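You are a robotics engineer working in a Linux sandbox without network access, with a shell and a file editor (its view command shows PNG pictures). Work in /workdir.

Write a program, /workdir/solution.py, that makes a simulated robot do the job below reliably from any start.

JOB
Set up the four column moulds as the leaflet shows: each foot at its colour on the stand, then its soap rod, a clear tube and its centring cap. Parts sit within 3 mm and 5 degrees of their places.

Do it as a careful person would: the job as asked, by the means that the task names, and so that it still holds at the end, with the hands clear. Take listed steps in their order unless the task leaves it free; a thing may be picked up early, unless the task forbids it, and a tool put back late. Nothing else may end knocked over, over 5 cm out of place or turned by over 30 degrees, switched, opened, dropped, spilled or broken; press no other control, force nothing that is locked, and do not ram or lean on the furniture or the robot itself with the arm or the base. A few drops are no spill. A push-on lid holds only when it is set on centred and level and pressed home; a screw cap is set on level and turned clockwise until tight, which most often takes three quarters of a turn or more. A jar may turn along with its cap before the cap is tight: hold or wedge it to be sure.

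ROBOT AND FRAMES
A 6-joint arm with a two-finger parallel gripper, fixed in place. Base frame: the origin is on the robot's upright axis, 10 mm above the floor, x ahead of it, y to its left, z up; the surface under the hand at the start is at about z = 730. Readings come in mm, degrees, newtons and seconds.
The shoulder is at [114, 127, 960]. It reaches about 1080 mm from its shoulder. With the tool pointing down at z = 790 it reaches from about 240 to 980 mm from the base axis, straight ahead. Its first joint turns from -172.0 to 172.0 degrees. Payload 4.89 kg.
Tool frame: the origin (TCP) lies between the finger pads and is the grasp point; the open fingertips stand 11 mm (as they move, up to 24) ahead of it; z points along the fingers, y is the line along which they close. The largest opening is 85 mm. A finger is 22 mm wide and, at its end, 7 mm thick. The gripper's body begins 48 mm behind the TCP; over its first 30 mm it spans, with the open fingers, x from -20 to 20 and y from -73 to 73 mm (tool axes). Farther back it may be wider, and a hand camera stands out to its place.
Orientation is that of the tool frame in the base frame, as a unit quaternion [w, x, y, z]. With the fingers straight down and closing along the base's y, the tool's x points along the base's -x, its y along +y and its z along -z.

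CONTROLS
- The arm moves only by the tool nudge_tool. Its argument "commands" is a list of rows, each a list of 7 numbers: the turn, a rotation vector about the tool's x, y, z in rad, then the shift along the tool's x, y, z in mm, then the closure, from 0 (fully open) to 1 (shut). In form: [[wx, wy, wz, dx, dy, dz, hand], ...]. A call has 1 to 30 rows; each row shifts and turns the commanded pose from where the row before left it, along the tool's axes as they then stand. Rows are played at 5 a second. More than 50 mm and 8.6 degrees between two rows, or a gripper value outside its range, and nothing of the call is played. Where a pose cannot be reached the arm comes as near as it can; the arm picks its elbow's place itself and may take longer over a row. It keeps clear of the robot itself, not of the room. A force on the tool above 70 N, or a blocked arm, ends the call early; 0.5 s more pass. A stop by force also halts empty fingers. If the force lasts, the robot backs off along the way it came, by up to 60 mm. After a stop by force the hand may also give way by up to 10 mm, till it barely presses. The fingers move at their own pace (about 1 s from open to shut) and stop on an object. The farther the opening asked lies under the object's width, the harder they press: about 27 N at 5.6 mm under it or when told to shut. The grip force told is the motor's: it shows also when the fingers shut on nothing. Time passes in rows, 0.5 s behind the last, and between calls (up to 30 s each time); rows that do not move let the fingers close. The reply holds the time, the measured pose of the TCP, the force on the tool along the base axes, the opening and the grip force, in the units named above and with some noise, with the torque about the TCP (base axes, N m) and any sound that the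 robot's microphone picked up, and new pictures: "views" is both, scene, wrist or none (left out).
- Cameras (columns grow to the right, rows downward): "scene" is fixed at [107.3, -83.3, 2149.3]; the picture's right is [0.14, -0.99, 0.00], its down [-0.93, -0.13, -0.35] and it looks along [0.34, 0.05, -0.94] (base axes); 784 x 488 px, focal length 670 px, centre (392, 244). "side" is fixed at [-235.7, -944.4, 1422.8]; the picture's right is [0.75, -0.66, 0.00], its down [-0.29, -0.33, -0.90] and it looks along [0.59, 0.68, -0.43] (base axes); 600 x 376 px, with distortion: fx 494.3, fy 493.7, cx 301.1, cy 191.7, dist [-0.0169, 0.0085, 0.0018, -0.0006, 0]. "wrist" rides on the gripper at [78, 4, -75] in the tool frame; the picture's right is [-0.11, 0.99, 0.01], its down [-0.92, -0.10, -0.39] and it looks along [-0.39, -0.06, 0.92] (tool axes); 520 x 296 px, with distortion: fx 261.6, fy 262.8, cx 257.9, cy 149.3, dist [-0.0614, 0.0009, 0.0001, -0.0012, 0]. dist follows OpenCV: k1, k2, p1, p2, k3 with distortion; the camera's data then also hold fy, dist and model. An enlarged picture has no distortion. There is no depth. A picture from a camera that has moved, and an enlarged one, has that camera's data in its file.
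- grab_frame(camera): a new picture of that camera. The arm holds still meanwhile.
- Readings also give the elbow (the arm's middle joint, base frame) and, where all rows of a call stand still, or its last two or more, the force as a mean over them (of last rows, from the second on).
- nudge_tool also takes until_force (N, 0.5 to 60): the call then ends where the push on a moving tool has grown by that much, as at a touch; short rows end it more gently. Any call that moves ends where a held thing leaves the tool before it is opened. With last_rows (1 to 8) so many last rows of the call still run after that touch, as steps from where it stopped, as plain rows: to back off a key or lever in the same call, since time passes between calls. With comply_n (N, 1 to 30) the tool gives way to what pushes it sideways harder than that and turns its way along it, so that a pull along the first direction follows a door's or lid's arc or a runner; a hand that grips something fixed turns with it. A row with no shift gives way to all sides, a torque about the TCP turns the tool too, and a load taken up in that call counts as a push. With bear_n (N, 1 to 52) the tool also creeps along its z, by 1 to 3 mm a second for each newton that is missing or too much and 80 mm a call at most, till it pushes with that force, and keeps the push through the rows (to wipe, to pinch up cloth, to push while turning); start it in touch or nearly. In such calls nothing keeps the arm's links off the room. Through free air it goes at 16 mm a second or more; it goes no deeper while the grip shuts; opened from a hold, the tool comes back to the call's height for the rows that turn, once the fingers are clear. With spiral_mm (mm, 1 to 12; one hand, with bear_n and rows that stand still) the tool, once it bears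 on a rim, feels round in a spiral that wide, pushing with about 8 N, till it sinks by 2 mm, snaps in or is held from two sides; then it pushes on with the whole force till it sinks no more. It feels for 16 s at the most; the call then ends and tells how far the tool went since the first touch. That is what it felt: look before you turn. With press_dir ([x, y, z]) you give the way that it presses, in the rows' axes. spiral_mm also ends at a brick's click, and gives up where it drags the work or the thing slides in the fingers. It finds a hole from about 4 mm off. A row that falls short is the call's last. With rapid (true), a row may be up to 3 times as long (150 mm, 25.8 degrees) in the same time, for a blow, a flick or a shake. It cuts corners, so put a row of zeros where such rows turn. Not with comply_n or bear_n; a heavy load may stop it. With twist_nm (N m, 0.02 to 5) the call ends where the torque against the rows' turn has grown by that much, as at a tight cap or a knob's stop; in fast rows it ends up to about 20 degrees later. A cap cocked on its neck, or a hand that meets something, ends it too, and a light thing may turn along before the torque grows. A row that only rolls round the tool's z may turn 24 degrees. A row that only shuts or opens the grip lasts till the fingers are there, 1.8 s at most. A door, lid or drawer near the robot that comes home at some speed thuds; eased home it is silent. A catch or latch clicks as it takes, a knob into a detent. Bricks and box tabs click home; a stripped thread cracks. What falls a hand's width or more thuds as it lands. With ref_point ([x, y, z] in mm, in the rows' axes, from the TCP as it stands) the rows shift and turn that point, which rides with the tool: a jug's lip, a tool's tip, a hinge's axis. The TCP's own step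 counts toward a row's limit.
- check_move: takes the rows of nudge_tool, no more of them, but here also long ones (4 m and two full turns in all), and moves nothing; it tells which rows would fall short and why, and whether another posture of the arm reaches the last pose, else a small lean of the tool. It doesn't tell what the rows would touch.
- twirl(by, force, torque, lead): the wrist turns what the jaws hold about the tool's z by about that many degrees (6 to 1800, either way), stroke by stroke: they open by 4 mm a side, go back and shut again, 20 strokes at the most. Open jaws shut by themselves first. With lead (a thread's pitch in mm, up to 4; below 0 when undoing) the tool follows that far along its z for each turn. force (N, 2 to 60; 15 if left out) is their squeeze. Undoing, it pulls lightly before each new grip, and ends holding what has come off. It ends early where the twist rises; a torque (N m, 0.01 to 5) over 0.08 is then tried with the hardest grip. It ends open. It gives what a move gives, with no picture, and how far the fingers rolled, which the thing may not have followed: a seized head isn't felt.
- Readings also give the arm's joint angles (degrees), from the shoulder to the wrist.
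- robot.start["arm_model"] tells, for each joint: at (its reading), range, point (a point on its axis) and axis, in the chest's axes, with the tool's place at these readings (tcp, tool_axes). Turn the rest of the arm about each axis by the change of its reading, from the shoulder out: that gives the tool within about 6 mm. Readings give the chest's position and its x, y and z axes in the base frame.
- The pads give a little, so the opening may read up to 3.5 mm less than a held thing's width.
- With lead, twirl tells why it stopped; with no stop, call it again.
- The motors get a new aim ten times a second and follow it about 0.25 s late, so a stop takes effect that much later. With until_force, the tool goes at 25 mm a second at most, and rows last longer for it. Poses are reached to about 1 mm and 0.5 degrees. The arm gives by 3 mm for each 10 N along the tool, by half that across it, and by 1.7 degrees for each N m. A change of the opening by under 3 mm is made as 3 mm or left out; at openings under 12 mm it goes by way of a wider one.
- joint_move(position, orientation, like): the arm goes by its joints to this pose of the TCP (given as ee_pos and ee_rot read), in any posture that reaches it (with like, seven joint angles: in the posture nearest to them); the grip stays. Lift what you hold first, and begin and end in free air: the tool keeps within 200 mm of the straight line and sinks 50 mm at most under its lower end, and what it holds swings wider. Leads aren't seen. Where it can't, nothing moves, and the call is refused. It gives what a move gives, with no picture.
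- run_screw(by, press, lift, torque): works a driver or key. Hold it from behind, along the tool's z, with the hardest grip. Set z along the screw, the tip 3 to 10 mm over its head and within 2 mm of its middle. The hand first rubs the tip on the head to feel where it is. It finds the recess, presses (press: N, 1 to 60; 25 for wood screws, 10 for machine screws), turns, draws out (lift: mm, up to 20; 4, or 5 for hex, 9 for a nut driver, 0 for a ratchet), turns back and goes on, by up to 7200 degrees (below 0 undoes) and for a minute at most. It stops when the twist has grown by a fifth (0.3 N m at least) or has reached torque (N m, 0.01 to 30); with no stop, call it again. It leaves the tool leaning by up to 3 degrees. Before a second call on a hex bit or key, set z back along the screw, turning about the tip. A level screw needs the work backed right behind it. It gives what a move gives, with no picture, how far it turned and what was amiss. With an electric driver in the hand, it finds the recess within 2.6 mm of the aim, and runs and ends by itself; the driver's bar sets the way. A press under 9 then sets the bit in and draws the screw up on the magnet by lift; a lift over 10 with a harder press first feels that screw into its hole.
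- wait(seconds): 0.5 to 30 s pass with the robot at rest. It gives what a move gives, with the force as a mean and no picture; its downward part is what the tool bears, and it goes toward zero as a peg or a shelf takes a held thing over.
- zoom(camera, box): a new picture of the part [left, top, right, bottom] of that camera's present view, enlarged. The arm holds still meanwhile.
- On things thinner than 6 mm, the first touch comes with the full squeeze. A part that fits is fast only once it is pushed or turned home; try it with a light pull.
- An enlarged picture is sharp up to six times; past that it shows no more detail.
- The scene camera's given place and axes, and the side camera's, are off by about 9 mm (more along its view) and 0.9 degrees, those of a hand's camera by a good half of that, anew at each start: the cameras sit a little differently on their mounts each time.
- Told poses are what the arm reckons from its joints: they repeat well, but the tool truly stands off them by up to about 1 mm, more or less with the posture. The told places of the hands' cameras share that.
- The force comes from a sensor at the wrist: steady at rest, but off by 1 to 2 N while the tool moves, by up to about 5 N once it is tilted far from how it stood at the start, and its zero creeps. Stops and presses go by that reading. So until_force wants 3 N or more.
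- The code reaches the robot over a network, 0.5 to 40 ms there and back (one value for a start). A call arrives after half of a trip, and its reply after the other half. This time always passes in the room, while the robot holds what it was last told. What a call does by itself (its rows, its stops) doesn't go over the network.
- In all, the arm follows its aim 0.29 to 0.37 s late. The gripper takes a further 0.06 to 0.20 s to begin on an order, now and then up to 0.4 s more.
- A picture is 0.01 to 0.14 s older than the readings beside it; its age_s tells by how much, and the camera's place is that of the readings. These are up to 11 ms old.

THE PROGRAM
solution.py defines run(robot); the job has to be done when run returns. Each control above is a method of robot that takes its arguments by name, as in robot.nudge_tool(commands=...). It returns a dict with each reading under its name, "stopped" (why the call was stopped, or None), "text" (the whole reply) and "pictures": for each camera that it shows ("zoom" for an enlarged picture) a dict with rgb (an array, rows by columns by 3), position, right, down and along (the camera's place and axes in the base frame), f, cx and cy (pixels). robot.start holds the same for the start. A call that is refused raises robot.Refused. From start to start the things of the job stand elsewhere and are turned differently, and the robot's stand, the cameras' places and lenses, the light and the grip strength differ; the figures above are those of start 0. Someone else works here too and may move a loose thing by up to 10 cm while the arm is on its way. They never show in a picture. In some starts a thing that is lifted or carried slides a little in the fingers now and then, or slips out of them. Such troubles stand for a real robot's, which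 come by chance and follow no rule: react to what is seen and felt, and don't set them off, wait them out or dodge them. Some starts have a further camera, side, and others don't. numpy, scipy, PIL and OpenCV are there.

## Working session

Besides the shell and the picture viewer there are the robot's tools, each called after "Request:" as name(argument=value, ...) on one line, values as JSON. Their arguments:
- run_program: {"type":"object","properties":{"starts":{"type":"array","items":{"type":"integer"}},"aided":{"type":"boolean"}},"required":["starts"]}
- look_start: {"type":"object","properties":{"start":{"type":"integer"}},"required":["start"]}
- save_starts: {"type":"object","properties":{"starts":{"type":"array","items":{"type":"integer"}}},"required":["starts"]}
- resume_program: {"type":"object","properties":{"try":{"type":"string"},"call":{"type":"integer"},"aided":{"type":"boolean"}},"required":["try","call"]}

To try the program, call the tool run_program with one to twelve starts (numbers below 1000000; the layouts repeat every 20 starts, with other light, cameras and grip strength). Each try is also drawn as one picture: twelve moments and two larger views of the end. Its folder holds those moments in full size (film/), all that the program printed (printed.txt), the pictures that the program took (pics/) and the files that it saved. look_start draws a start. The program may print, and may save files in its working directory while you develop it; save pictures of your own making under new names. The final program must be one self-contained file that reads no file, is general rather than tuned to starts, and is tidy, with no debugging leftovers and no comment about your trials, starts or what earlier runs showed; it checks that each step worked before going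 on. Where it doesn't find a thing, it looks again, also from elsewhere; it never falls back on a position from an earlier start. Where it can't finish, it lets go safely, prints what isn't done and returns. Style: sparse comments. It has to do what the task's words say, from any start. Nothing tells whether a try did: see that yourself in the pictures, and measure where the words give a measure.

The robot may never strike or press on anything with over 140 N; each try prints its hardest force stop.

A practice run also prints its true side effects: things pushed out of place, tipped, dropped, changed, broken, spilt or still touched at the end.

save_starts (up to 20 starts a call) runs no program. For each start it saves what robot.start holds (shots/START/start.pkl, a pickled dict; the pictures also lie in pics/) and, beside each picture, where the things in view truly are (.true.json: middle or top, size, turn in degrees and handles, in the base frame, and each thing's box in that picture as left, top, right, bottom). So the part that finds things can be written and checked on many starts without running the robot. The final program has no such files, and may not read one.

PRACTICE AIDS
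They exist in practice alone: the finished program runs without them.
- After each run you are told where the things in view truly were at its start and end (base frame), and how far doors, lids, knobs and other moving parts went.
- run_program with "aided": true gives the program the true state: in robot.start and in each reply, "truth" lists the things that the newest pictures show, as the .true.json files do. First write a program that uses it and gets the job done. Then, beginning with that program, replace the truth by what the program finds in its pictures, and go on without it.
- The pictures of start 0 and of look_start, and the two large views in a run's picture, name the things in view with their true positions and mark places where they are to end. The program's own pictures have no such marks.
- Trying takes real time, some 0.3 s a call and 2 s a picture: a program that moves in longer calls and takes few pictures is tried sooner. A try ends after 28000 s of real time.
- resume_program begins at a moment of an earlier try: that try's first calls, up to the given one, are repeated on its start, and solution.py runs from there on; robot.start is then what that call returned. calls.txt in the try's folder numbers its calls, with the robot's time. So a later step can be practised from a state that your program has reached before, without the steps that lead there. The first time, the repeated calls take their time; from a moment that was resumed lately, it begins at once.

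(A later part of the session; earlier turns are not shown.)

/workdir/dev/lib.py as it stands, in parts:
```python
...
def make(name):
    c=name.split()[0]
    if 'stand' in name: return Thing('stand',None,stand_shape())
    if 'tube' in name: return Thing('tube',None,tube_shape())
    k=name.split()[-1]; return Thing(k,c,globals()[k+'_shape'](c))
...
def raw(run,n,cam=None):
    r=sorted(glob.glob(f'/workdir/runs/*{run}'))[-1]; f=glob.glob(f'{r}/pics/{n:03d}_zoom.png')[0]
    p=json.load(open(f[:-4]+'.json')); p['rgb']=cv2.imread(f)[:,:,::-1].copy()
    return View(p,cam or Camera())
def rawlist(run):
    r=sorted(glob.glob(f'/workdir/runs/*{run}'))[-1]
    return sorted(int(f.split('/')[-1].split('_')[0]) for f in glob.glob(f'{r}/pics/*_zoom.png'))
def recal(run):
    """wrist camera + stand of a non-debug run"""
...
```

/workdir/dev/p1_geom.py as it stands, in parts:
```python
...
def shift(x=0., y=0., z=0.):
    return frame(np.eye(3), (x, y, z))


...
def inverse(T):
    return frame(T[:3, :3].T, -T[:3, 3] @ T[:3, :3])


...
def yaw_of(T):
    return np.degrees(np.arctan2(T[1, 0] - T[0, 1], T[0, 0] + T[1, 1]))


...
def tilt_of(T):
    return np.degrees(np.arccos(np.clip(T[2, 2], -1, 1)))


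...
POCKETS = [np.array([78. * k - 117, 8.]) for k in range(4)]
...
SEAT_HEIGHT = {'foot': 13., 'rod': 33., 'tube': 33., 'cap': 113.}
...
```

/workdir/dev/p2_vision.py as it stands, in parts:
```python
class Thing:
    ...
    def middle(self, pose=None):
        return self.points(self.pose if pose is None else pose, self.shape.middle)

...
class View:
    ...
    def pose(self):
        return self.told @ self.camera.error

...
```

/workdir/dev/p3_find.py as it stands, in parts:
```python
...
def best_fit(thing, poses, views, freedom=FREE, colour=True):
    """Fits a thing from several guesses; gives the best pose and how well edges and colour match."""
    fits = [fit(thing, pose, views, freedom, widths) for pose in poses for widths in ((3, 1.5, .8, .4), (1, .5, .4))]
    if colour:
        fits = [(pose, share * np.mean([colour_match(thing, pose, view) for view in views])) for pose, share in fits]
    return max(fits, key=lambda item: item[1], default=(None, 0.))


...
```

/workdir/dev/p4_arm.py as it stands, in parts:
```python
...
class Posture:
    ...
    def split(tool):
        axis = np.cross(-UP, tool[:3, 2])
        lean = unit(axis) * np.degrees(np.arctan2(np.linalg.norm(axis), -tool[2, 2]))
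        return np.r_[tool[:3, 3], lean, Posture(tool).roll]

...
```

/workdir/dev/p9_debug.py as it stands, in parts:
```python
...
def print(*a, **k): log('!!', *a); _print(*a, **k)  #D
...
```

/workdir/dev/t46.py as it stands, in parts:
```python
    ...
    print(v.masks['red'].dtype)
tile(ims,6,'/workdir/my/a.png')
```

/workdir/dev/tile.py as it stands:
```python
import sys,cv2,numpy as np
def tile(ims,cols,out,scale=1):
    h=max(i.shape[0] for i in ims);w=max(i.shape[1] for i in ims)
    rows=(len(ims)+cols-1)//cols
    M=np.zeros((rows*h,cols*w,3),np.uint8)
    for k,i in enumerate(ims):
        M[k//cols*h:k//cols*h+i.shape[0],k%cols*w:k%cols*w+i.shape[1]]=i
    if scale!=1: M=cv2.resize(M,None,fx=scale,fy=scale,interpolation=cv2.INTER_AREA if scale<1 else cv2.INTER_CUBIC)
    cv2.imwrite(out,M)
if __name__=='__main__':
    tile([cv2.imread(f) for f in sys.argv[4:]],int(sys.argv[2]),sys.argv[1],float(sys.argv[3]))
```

Request:
run_program(starts=[60,61,62,63,64,65,66,67,68,69])

```text
start 60: the program ran to its end; ended at 804 s after 434 calls; force stops 0; side effects: none; picture: runs/022_start60/film.png
truly, at the start (base frame, mm): column mould stand middle [595.0, -82.0, 740.0], turned -10.0 degrees; yellow mould foot middle [624.0, 210.0, 755.0], turned 180.0 degrees; yellow soap star rod middle [585.0, -286.0, 794.0], turned 38.0 degrees; clear mould tube middle [494.0, -388.0, 782.0], turned 129.0 degrees; yellow centring cap middle [611.0, 285.0, 746.0], turned 61.0 degrees; red mould foot middle [470.0, 214.0, 755.0], turned 135.0 degrees; red soap heart rod middle [740.0, -280.0, 794.0], turned -70.0 degrees; clear mould tube middle [555.0, -379.0, 782.0], turned -84.0 degrees; red centring cap middle [730.0, 258.0, 746.0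], turned -34.0 degrees; purple mould foot middle [753.0, 137.0, 751.0], turned 50.0 degrees; purple soap hexagon rod middle [507.0, -292.0, 794.0], turned -139.0 degrees; clear mould tube middle [679.0, -346.0, 782.0], turned -101.0 degrees; purple centring cap middle [545.0, 266.0, 746.0], turned -15.0 degrees; green mould foot middle [548.0, 186.0, 755.0], turned -95.0 degrees; green soap leaf rod middle [663.0, -285.0, 794.0], turned 132.0 degrees; clear mould tube middle [747.0, -335.0, 782.0], turned -64.0 degrees
truly, at the end (base frame, mm): column mould stand middle [595.0, -82.0, 740.0], turned -10.0 degrees; yellow mould foot middle [484.0, -54.0, 759.0], turned -10.0 degrees; yellow soap star rod middle [483.0, -54.0, 815.0], turned 62.0 degrees; clear mould tube middle [635.0, -81.0, 806.0], turned 145.0 degrees; yellow centring cap middle [484.0, -54.0, 848.0], turned 62.0 degrees; red mould foot middle [560.0, -68.0, 759.0], turned -10.0 degrees; red soap heart rod middle [560.0, -69.0, 815.0], turned -10.0 degrees; clear mould tube middle [484.0, -54.0, 806.0], turned -124.0 degrees; red centring cap middle [559.0, -68.0, 848.0], turned -10.0 degrees; purple mould foot middle [634.0, -81.0, 759.0], turned -10.0 degrees; purple soap hexagon rod middle [635.0, -82.0, 815.0], turned -130.0 degrees; clear mould tube middle [710.0, -95.0, 806.0], turned -85.0 degrees; purple centring cap middle [635.0, -82.0, 848.0], turned -10.0 degrees; green mould foot middle [710.0, -95.0, 759.0], turned -10.0 degrees; green soap leaf rod middle [709.0, -95.0, 815.0], turned 170.0 degrees; clear mould tube middle [560.0, -68.0, 806.0], turned -47.0 degrees
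red column: the tube is no longer where it was
All four moulds are set up.

start 61: the program ran to its end; ended at 690 s after 409 calls; force stops 0; side effects: none; picture: runs/022_start61/film.png
truly, at the start (base frame, mm): column mould stand middle [653.0, -156.0, 748.0], turned 156.0 degrees; yellow mould foot middle [655.0, 79.0, 762.0], turned -64.0 degrees; yellow soap star rod middle [568.0, -384.0, 801.0], turned -77.0 degrees; clear mould tube middle [473.0, -508.0, 790.0], turned 160.0 degrees; yellow centring cap middle [497.0, 236.0, 754.0], turned -111.0 degrees; red mould foot middle [741.0, 92.0, 762.0], turned -128.0 degrees; red soap heart rod middle [720.0, -384.0, 801.0], turned -76.0 degrees; clear mould tube middle [552.0, -480.0, 790.0], turned -17.0 degrees; red centring cap middle [793.0, 182.0, 754.0], turned -167.0 degrees; purple mould foot middle [584.0, 136.0, 762.0], turned 76.0 degrees; purple soap hexagon rod middle [489.0, -385.0, 801.0], turned -177.0 degrees; clear mould tube middle [652.0, -483.0, 790.0], turned -143.0 degrees; purple centring cap middle [614.0, 196.0, 754.0], turned -144.0 degrees; green mould foot middle [493.0, 121.0, 762.0], turned 91.0 degrees; green soap leaf rod middle [644.0, -385.0, 801.0], turned -121.0 degrees; clear mould tube middle [742.0, -458.0, 790.0], turned -143.0 degrees
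truly, at the end (base frame, mm): column mould stand middle [653.0, -157.0, 748.0], turned 156.0 degrees; yellow mould foot middle [753.0, -210.0, 767.0], turned 156.0 degrees; yellow soap star rod middle [754.0, -210.0, 823.0], turned -60.0 degrees; clear mould tube middle [546.0, -118.0, 814.0], turned -159.0 degrees; yellow centring cap middle [752.0, -210.0, 856.0], turned -132.0 degrees; red mould foot middle [684.0, -180.0, 767.0], turned 156.0 degrees; red soap heart rod middle [685.0, -180.0, 823.0], turned 156.0 degrees; clear mould tube middle [614.0, -148.0, 814.0], turned -39.0 degrees; red centring cap middle [685.0, -181.0, 856.0], turned 156.0 degrees; purple mould foot middle [615.0, -148.0, 767.0], turned 156.0 degrees; purple soap hexagon rod middle [614.0, -148.0, 823.0], turned -144.0 degrees; clear mould tube middle [685.0, -180.0, 814.0], turned -145.0 degrees; purple centring cap middle [613.0, -148.0, 856.0], turned 156.0 degrees; green mould foot middle [546.0, -118.0, 767.0], turned 156.0 degrees; green soap leaf rod middle [547.0, -117.0, 823.0], turned -24.0 degrees; clear mould tube middle [753.0, -210.0, 814.0], turned -151.0 degrees
All four moulds are set up.

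start 62: the program ran to its end; ended at 878 s after 488 calls; force stops 0; side effects: none; picture: runs/022_start62/film.png
truly, at the start (base frame, mm): column mould stand middle [593.0, -86.0, 742.0], turned 85.0 degrees; yellow mould foot middle [681.0, 243.0, 756.0], turned -142.0 degrees; yellow soap star rod middle [505.0, -300.0, 794.0], turned -25.0 degrees; clear mould tube middle [351.0, -431.0, 775.0], turned -110.0 degrees; yellow centring cap middle [429.0, 281.0, 748.0], turned -3.0 degrees; red mould foot middle [383.0, 128.0, 748.0], turned 88.0 degrees; red soap heart rod middle [655.0, -317.0, 794.0], turned -32.0 degrees; clear mould tube middle [500.0, -382.0, 782.0], turned -136.0 degrees; red centring cap middle [515.0, 291.0, 748.0], turned -22.0 degrees; purple mould foot middle [601.0, 215.0, 756.0], turned 81.0 degrees; purple soap hexagon rod middle [429.0, -294.0, 794.0], turned -157.0 degrees; clear mould tube middle [574.0, -390.0, 782.0], turned 171.0 degrees; purple centring cap middle [697.0, 327.0, 748.0], turned -100.0 degrees; green mould foot middle [522.0, 216.0, 756.0], turned 158.0 degrees; green soap leaf rod middle [579.0, -308.0, 794.0], turned -48.0 degrees; clear mould tube middle [720.0, -470.0, 756.0], turned 56.0 degrees
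truly, at the end (base frame, mm): column mould stand middle [593.0, -86.0, 742.0], turned 85.0 degrees; yellow mould foot middle [576.0, -196.0, 761.0], turned 85.0 degrees; yellow soap star rod middle [577.0, -195.0, 814.0], turned -59.0 degrees; clear mould tube middle [596.0, 24.0, 806.0], turned -70.0 degrees; yellow centring cap middle [576.0, -195.0, 847.0], turned -131.0 degrees; red mould foot middle [582.0, -123.0, 761.0], turned 85.0 degrees; red soap heart rod middle [583.0, -123.0, 814.0], turned 86.0 degrees; clear mould tube middle [583.0, -123.0, 806.0], turned -153.0 degrees; red centring cap middle [582.0, -124.0, 847.0], turned 85.0 degrees; purple mould foot middle [588.0, -49.0, 761.0], turned 85.0 degrees; purple soap hexagon rod middle [588.0, -50.0, 814.0], turned 145.0 degrees; clear mould tube middle [576.0, -196.0, 806.0], turned 124.0 degrees; purple centring cap middle [589.0, -49.0, 847.0], turned 145.0 degrees; green mould foot middle [595.0, 24.0, 761.0], turned 85.0 degrees; green soap leaf rod middle [595.0, 24.0, 814.0], turned -95.0 degrees; clear mould tube middle [589.0, -48.0, 806.0], turned 69.0 degrees
green column: the fingers did not close on the tube as planned
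All four moulds are set up.

start 63: the program ran to its end; ended at 821 s after 446 calls; force stops 0; side effects: none; picture: runs/022_start63/film.png
truly, at the start (base frame, mm): column mould stand middle [630.0, -149.0, 756.0], turned -87.0 degrees; yellow mould foot middle [625.0, 117.0, 770.0], turned -25.0 degrees; yellow soap star rod middle [629.0, -409.0, 808.0], turned 160.0 degrees; clear mould tube middle [519.0, -549.0, 793.0], turned 140.0 degrees; yellow centring cap middle [738.0, 198.0, 761.0], turned 44.0 degrees; red mould foot middle [525.0, 98.0, 770.0], turned -145.0 degrees; red soap heart rod middle [779.0, -440.0, 808.0], turned -51.0 degrees; clear mould tube middle [623.0, -502.0, 797.0], turned 13.0 degrees; red centring cap middle [553.0, 186.0, 761.0], turned -74.0 degrees; purple mould foot middle [819.0, -20.0, 762.0], turned 41.0 degrees; purple soap hexagon rod middle [556.0, -395.0, 808.0], turned 77.0 degrees; clear mould tube middle [715.0, -550.0, 797.0], turned 16.0 degrees; purple centring cap middle [809.0, 226.0, 761.0], turned -132.0 degrees; green mould foot middle [709.0, 103.0, 770.0], turned -136.0 degrees; green soap leaf rod middle [705.0, -425.0, 808.0], turned -106.0 degrees; clear mould tube middle [762.0, -502.0, 797.0], turned 158.0 degrees
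truly, at the end (base frame, mm): column mould stand middle [630.0, -149.0, 756.0], turned -87.0 degrees; yellow mould foot middle [632.0, -38.0, 775.0], turned -87.0 degrees; yellow soap star rod middle [631.0, -38.0, 829.0], turned 129.0 degrees; clear mould tube middle [644.0, -260.0, 820.0], turned 117.0 degrees; yellow centring cap middle [633.0, -37.0, 861.0], turned -15.0 degrees; red mould foot middle [636.0, -112.0, 775.0], turned -87.0 degrees; red soap heart rod middle [636.0, -111.0, 829.0], turned -87.0 degrees; clear mould tube middle [633.0, -37.0, 820.0], turned 8.0 degrees; red centring cap middle [637.0, -111.0, 861.0], turned -87.0 degrees; purple mould foot middle [640.0, -185.0, 775.0], turned -87.0 degrees; purple soap hexagon rod middle [640.0, -185.0, 829.0], turned 29.0 degrees; clear mould tube middle [640.0, -185.0, 820.0], turned -21.0 degrees; purple centring cap middle [640.0, -185.0, 861.0], turned 151.0 degrees; green mould foot middle [644.0, -260.0, 775.0], turned -87.0 degrees; green soap leaf rod middle [644.0, -260.0, 829.0], turned -87.0 degrees; clear mould tube middle [636.0, -111.0, 820.0], turned 30.0 degrees
All four moulds are set up.

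start 64: the program ran to its end; ended at 706 s after 414 calls; force stops 0; side effects: none; picture: runs/022_start64/film.png
truly, at the start (base frame, mm): column mould stand middle [626.0, -129.0, 740.0], turned -13.0 degrees; yellow mould foot middle [571.0, 254.0, 754.0], turned -167.0 degrees; yellow soap star rod middle [543.0, -276.0, 791.0], turned 149.0 degrees; clear mould tube middle [439.0, -375.0, 780.0], turned 69.0 degrees; yellow centring cap middle [609.0, 339.0, 746.0], turned -71.0 degrees; red mould foot middle [491.0, 296.0, 754.0], turned 53.0 degrees; red soap heart rod middle [688.0, -314.0, 791.0], turned -54.0 degrees; clear mould tube middle [511.0, -352.0, 780.0], turned 125.0 degrees; red centring cap middle [705.0, 283.0, 746.0], turned 42.0 degrees; purple mould foot middle [665.0, 213.0, 754.0], turned -154.0 degrees; purple soap hexagon rod middle [472.0, -258.0, 791.0], turned 19.0 degrees; clear mould tube middle [584.0, -357.0, 780.0], turned 9.0 degrees; purple centring cap middle [547.0, 374.0, 746.0], turned -46.0 degrees; green mould foot middle [739.0, 175.0, 754.0], turned -119.0 degrees; green soap leaf rod middle [617.0, -295.0, 791.0], turned 92.0 degrees; clear mould tube middle [861.0, -398.0, 772.0], turned -39.0 degrees
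truly, at the end (base frame, mm): column mould stand middle [626.0, -129.0, 740.0], turned -13.0 degrees; yellow mould foot middle [521.0, -96.0, 758.0], turned -13.0 degrees; yellow soap star rod middle [520.0, -97.0, 812.0], turned 131.0 degrees; clear mould tube middle [664.0, -131.0, 803.0], turned 105.0 degrees; yellow centring cap middle [520.0, -96.0, 844.0], turned -86.0 degrees; red mould foot middle [592.0, -113.0, 758.0], turned -13.0 degrees; red soap heart rod middle [593.0, -114.0, 812.0], turned -13.0 degrees; clear mould tube middle [521.0, -96.0, 803.0], turned 93.0 degrees; red centring cap middle [592.0, -113.0, 844.0], turned -13.0 degrees; purple mould foot middle [663.0, -130.0, 758.0], turned -13.0 degrees; purple soap hexagon rod middle [664.0, -131.0, 812.0], turned 47.0 degrees; clear mould tube middle [592.0, -113.0, 803.0], turned 27.0 degrees; purple centring cap middle [664.0, -131.0, 844.0], turned -73.0 degrees; green mould foot middle [734.0, -147.0, 758.0], turned -14.0 degrees; green soap leaf rod middle [734.0, -148.0, 812.0], turned -13.0 degrees; clear mould tube middle [734.0, -147.0, 803.0], turned -21.0 degrees
All four moulds are set up.

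start 65: the program ran to its end; ended at 714 s after 429 calls; force stops 0; side effects: none; picture: runs/022_start65/film.png
truly, at the start (base frame, mm): column mould stand middle [475.0, -34.0, 758.0], turned -48.0 degrees; yellow mould foot middle [415.0, 217.0, 772.0], turned -4.0 degrees; yellow soap star rod middle [431.0, -264.0, 809.0], turned -139.0 degrees; clear mould tube middle [358.0, -364.0, 798.0], turned 101.0 degrees; yellow centring cap middle [340.0, 327.0, 763.0], turned 41.0 degrees; red mould foot middle [600.0, 221.0, 772.0], turned -163.0 degrees; red soap heart rod middle [581.0, -261.0, 809.0], turned -39.0 degrees; clear mould tube middle [437.0, -385.0, 798.0], turned 97.0 degrees; red centring cap middle [605.0, 319.0, 763.0], turned 92.0 degrees; purple mould foot middle [509.0, 214.0, 772.0], turned -86.0 degrees; purple soap hexagon rod middle [356.0, -266.0, 809.0], turned 66.0 degrees; clear mould tube middle [476.0, -318.0, 798.0], turned -85.0 degrees; purple centring cap middle [513.0, 314.0, 763.0], turned -28.0 degrees; green mould foot middle [330.0, 223.0, 772.0], turned 83.0 degrees; green soap leaf rod middle [507.0, -262.0, 809.0], turned -35.0 degrees; clear mould tube middle [595.0, -352.0, 798.0], turned -101.0 degrees
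truly, at the end (base frame, mm): column mould stand middle [475.0, -34.0, 758.0], turned -48.0 degrees; yellow mould foot middle [408.0, 53.0, 776.0], turned -48.0 degrees; yellow soap star rod middle [409.0, 52.0, 829.0], turned -120.0 degrees; clear mould tube middle [456.0, -1.0, 821.0], turned 125.0 degrees; yellow centring cap middle [408.0, 53.0, 861.0], turned 24.0 degrees; red mould foot middle [457.0, -1.0, 776.0], turned -48.0 degrees; red soap heart rod middle [457.0, -2.0, 829.0], turned -48.0 degrees; clear mould tube middle [554.0, -111.0, 821.0], turned 119.0 degrees; red centring cap middle [457.0, -1.0, 861.0], turned -47.0 degrees; purple mould foot middle [506.0, -56.0, 776.0], turned -48.0 degrees; purple soap hexagon rod middle [506.0, -56.0, 829.0], turned 72.0 degrees; clear mould tube middle [408.0, 52.0, 821.0], turned -9.0 degrees; purple centring cap middle [505.0, -55.0, 861.0], turned -108.0 degrees; green mould foot middle [554.0, -111.0, 776.0], turned -48.0 degrees; green soap leaf rod middle [554.0, -111.0, 829.0], turned 132.0 degrees; clear mould tube middle [506.0, -55.0, 821.0], turned -93.0 degrees
purple column: the purple foot is no longer where it was
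All four moulds are set up.

start 66: the program ran to its end; ended at 754 s after 433 calls; force stops 0; side effects: none; picture: runs/022_start66/film.png
truly, at the start (base frame, mm): column mould stand middle [489.0, 31.0, 756.0], turned 116.0 degrees; yellow mould foot middle [445.0, 274.0, 771.0], turned 134.0 degrees; yellow soap star rod middle [450.0, -238.0, 809.0], turned -178.0 degrees; clear mould tube middle [334.0, -316.0, 797.0], turned -148.0 degrees; yellow centring cap middle [355.0, 329.0, 762.0], turned 64.0 degrees; red mould foot middle [524.0, 262.0, 771.0], turned -9.0 degrees; red soap heart rod middle [596.0, -288.0, 809.0], turned -62.0 degrees; clear mould tube middle [416.0, -313.0, 797.0], turned -170.0 degrees; red centring cap middle [657.0, 401.0, 759.0], turned -113.0 degrees; purple mould foot middle [369.0, 251.0, 771.0], turned -28.0 degrees; purple soap hexagon rod middle [378.0, -214.0, 809.0], turned -90.0 degrees; clear mould tube middle [495.0, -371.0, 797.0], turned 50.0 degrees; purple centring cap middle [530.0, 340.0, 762.0], turned 112.0 degrees; green mould foot middle [610.0, 302.0, 771.0], turned -2.0 degrees; green soap leaf rod middle [524.0, -263.0, 809.0], turned -125.0 degrees; clear mould tube middle [713.0, -337.0, 789.0], turned 101.0 degrees
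truly, at the end (base frame, mm): column mould stand middle [489.0, 31.0, 756.0], turned 116.0 degrees; yellow mould foot middle [532.0, -74.0, 775.0], turned 116.0 degrees; yellow soap star rod middle [532.0, -76.0, 830.0], turned -171.0 degrees; clear mould tube middle [498.0, -7.0, 821.0], turned -129.0 degrees; yellow centring cap middle [531.0, -74.0, 863.0], turned -26.0 degrees; red mould foot middle [498.0, -7.0, 775.0], turned 116.0 degrees; red soap heart rod middle [498.0, -7.0, 830.0], turned 116.0 degrees; clear mould tube middle [532.0, -74.0, 821.0], turned 166.0 degrees; red centring cap middle [498.0, -8.0, 863.0], turned 115.0 degrees; purple mould foot middle [465.0, 60.0, 775.0], turned 116.0 degrees; purple soap hexagon rod middle [465.0, 59.0, 830.0], turned -124.0 degrees; clear mould tube middle [465.0, 60.0, 821.0], turned 55.0 degrees; purple centring cap middle [464.0, 60.0, 863.0], turned 56.0 degrees; green mould foot middle [432.0, 128.0, 775.0], turned 116.0 degrees; green soap leaf rod middle [433.0, 129.0, 830.0], turned -64.0 degrees; clear mould tube middle [432.0, 128.0, 821.0], turned 88.0 degrees
green column: the green foot left the fingers
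All four moulds are set up.

start 67: the program ran to its end; ended at 785 s after 423 calls; force stops 0; side effects: none; picture: runs/022_start67/film.png
truly, at the start (base frame, mm): column mould stand middle [637.0, -178.0, 748.0], turned -2.0 degrees; yellow mould foot middle [501.0, 123.0, 762.0], turned 174.0 degrees; yellow soap star rod middle [523.0, -363.0, 800.0], turned -148.0 degrees; clear mould tube middle [382.0, -480.0, 785.0], turned -84.0 degrees; yellow centring cap middle [466.0, 236.0, 753.0], turned 109.0 degrees; red mould foot middle [430.0, 85.0, 759.0], turned 150.0 degrees; red soap heart rod middle [672.0, -395.0, 800.0], turned -52.0 degrees; clear mould tube middle [488.0, -460.0, 789.0], turned 178.0 degrees; red centring cap middle [752.0, 186.0, 750.0], turned 169.0 degrees; purple mould foot middle [735.0, 13.0, 754.0], turned 72.0 degrees; purple soap hexagon rod middle [449.0, -347.0, 800.0], turned -104.0 degrees; clear mould tube middle [591.0, -492.0, 789.0], turned 131.0 degrees; purple centring cap middle [542.0, 191.0, 753.0], turned -51.0 degrees; green mould foot middle [573.0, 95.0, 762.0], turned -179.0 degrees; green soap leaf rod middle [598.0, -379.0, 800.0], turned 77.0 degrees; clear mould tube middle [767.0, -454.0, 781.0], turned 113.0 degrees
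truly, at the end (base frame, mm): column mould stand middle [637.0, -178.0, 748.0], turned -2.0 degrees; yellow mould foot middle [526.0, -167.0, 767.0], turned -2.0 degrees; yellow soap star rod middle [527.0, -168.0, 821.0], turned -146.0 degrees; clear mould tube middle [748.0, -172.0, 812.0], turned -26.0 degrees; yellow centring cap middle [527.0, -166.0, 853.0], turned 143.0 degrees; red mould foot middle [601.0, -169.0, 767.0], turned -2.0 degrees; red soap heart rod middle [600.0, -169.0, 821.0], turned -1.0 degrees; clear mould tube middle [526.0, -166.0, 812.0], turned -152.0 degrees; red centring cap middle [601.0, -169.0, 853.0], turned -1.0 degrees; purple mould foot middle [675.0, -171.0, 767.0], turned -2.0 degrees; purple soap hexagon rod middle [675.0, -172.0, 821.0], turned -62.0 degrees; clear mould tube middle [600.0, -169.0, 812.0], turned 171.0 degrees; purple centring cap middle [675.0, -171.0, 853.0], turned -62.0 degrees; green mould foot middle [748.0, -173.0, 767.0], turned -2.0 degrees; green soap leaf rod middle [748.0, -172.0, 821.0], turned -2.0 degrees; clear mould tube middle [674.0, -171.0, 812.0], turned 139.0 degrees
All four moulds are set up.

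start 68: the program ran to its end; ended at 847 s after 467 calls; force stops 0; side effects: none; picture: runs/022_start68/film.png
truly, at the start (base frame, mm): column mould stand middle [481.0, -247.0, 755.0], turned 162.0 degrees; yellow mould foot middle [549.0, 60.0, 769.0], turned -96.0 degrees; yellow soap star rod middle [389.0, -411.0, 809.0], turned -53.0 degrees; clear mould tube middle [314.0, -509.0, 797.0], turned 76.0 degrees; yellow centring cap middle [386.0, 177.0, 760.0], turned -160.0 degrees; red mould foot middle [379.0, 97.0, 769.0], turned 48.0 degrees; red soap heart rod middle [550.0, -417.0, 809.0], turned 0.0 degrees; clear mould tube middle [384.0, -496.0, 797.0], turned 6.0 degrees; red centring cap middle [672.0, 225.0, 757.0], turned 21.0 degrees; purple mould foot middle [644.0, 11.0, 769.0], turned 118.0 degrees; purple soap hexagon rod middle [308.0, -410.0, 809.0], turned -2.0 degrees; clear mould tube middle [479.0, -504.0, 797.0], turned -118.0 degrees; purple centring cap middle [541.0, 149.0, 760.0], turned 29.0 degrees; green mould foot middle [466.0, 82.0, 769.0], turned -169.0 degrees; green soap leaf rod middle [468.0, -413.0, 809.0], turned 143.0 degrees; clear mould tube middle [582.0, -521.0, 797.0], turned -75.0 degrees
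truly, at the end (base frame, mm): column mould stand middle [481.0, -247.0, 755.0], turned 162.0 degrees; yellow mould foot middle [590.0, -291.0, 774.0], turned 162.0 degrees; yellow soap star rod middle [591.0, -290.0, 831.0], turned -54.0 degrees; clear mould tube middle [367.0, -218.0, 822.0], turned 121.0 degrees; yellow centring cap middle [589.0, -291.0, 865.0], turned 162.0 degrees; red mould foot middle [515.0, -267.0, 774.0], turned 162.0 degrees; red soap heart rod middle [515.0, -267.0, 831.0], turned 162.0 degrees; clear mould tube middle [441.0, -243.0, 822.0], turned -26.0 degrees; red centring cap middle [515.0, -267.0, 865.0], turned 161.0 degrees; purple mould foot middle [442.0, -243.0, 774.0], turned 162.0 degrees; purple soap hexagon rod middle [441.0, -244.0, 831.0], turned 42.0 degrees; clear mould tube middle [515.0, -267.0, 822.0], turned -114.0 degrees; purple centring cap middle [441.0, -244.0, 865.0], turned 42.0 degrees; green mould foot middle [367.0, -218.0, 774.0], turned 162.0 degrees; green soap leaf rod middle [368.0, -218.0, 831.0], turned 162.0 degrees; clear mould tube middle [589.0, -291.0, 822.0], turned -73.0 degrees
red column: the red cap left the fingers
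All four moulds are set up.

start 69: the program ran to its end; ended at 819 s after 440 calls; force stops 0; side effects: none; picture: runs/022_start69/film.png
truly, at the start (base frame, mm): column mould stand middle [637.0, -9.0, 752.0], turned -3.0 degrees; yellow mould foot middle [665.0, 252.0, 766.0], turned -109.0 degrees; yellow soap star rod middle [582.0, -278.0, 803.0], turned -74.0 degrees; clear mould tube middle [484.0, -370.0, 792.0], turned 85.0 degrees; yellow centring cap middle [654.0, 353.0, 758.0], turned -62.0 degrees; red mould foot middle [476.0, 176.0, 766.0], turned 62.0 degrees; red soap heart rod middle [730.0, -292.0, 803.0], turned -17.0 degrees; clear mould tube middle [583.0, -355.0, 792.0], turned -70.0 degrees; red centring cap middle [756.0, 369.0, 758.0], turned 52.0 degrees; purple mould foot middle [577.0, 216.0, 766.0], turned -21.0 degrees; purple soap hexagon rod middle [506.0, -273.0, 803.0], turned 153.0 degrees; clear mould tube middle [677.0, -409.0, 792.0], turned 7.0 degrees; purple centring cap middle [462.0, 305.0, 758.0], turned -32.0 degrees; green mould foot middle [739.0, 243.0, 766.0], turned 137.0 degrees; green soap leaf rod middle [655.0, -284.0, 803.0], turned -50.0 degrees; clear mould tube middle [812.0, -368.0, 784.0], turned -122.0 degrees
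truly, at the end (base frame, mm): column mould stand middle [637.0, -9.0, 752.0], turned -3.0 degrees; yellow mould foot middle [529.0, 5.0, 770.0], turned -3.0 degrees; yellow soap star rod middle [530.0, 5.0, 823.0], turned -75.0 degrees; clear mould tube middle [600.0, 1.0, 815.0], turned 109.0 degrees; yellow centring cap middle [529.0, 5.0, 855.0], turned -75.0 degrees; red mould foot middle [601.0, 1.0, 770.0], turned -3.0 degrees; red soap heart rod middle [600.0, 1.0, 823.0], turned -3.0 degrees; clear mould tube middle [528.0, 5.0, 815.0], turned -60.0 degrees; red centring cap middle [600.0, 2.0, 855.0], turned -3.0 degrees; purple mould foot middle [673.0, -3.0, 770.0], turned -3.0 degrees; purple soap hexagon rod middle [672.0, -3.0, 823.0], turned 177.0 degrees; clear mould tube middle [745.0, -6.0, 815.0], turned 31.0 degrees; purple centring cap middle [672.0, -3.0, 855.0], turned -63.0 degrees; green mould foot middle [746.0, -6.0, 770.0], turned -3.0 degrees; green soap leaf rod middle [745.0, -7.0, 823.0], turned -3.0 degrees; clear mould tube middle [672.0, -3.0, 815.0], turned -112.0 degrees
green column: the green cap is no longer where it was
All four moulds are set up.
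```

```bash
cd /workdir/dev; cat > gc.py <<'EOF'
from lib import *
import io,contextlib
ims=[]
for r in sorted(glob.glob(f'/workdir/runs/{sys.argv[1]}_*')):
    run=r.split('/')[-1]
    with contextlib.redirect_stdout(io.StringIO()): cam,st=recal(run)
    th=make('green cap'); th.scale=st.scale; seat=st.pose@shift(*st.scale*np.r_[POCKETS[3],SEAT_HEIGHT['cap']])
    v=raw(run,rawlist(run)[-1],cam); pose,m=best_fit(th,[seat,shift(z=6)@seat,shift(z=16)@seat],[v],(3,3,3,3,3,4),colour=False); e=inverse(seat)@pose
    print(run,'match %.2f'%m,'off',th.middle(pose)-th.middle(seat),'tilt %.1f twist %.1f'%(tilt_of(e),yaw_of(e)))
    im=cv2.resize(v.rgb[:,:,::-1],(364,207)); cv2.putText(im,run[9:],(4,18),0,.6,(0,255,255),2); ims.append(im)
tile(ims,5,'/workdir/my/a.png')
EOF
python3 gc.py 022
```

```text
022_start60 match 0.63 off [-0.43 -0.31  0.56] tilt 0.4 twist 0.4
022_start61 match 0.61 off [ 1.38 -1.06 -0.14] tilt 0.2 twist 0.7
022_start62 match 0.66 off [0.71 0.74 0.47] tilt 0.3 twist -0.0
022_start63 match 0.64 off [-0.14  0.1   0.23] tilt 0.2 twist 0.1
022_start64 match 0.62 off [ 0.99 -0.7   0.12] tilt 0.2 twist 0.2
022_start65 match 0.64 off [ 0.2  -0.35  0.28] tilt 0.2 twist 0.3
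022_start66 match 0.69 off [0.68 0.79 0.1 ] tilt 0.1 twist 0.3
022_start67 match 0.62 off [-0.52  0.85 -0.2 ] tilt 0.3 twist -0.6
022_start68 match 0.66 off [-0.5  -0.05 -0.42] tilt 0.3 twist -0.2
022_start69 match 0.65 off [-1.01  0.52 -0.15] tilt 0.3 twist -0.9
```

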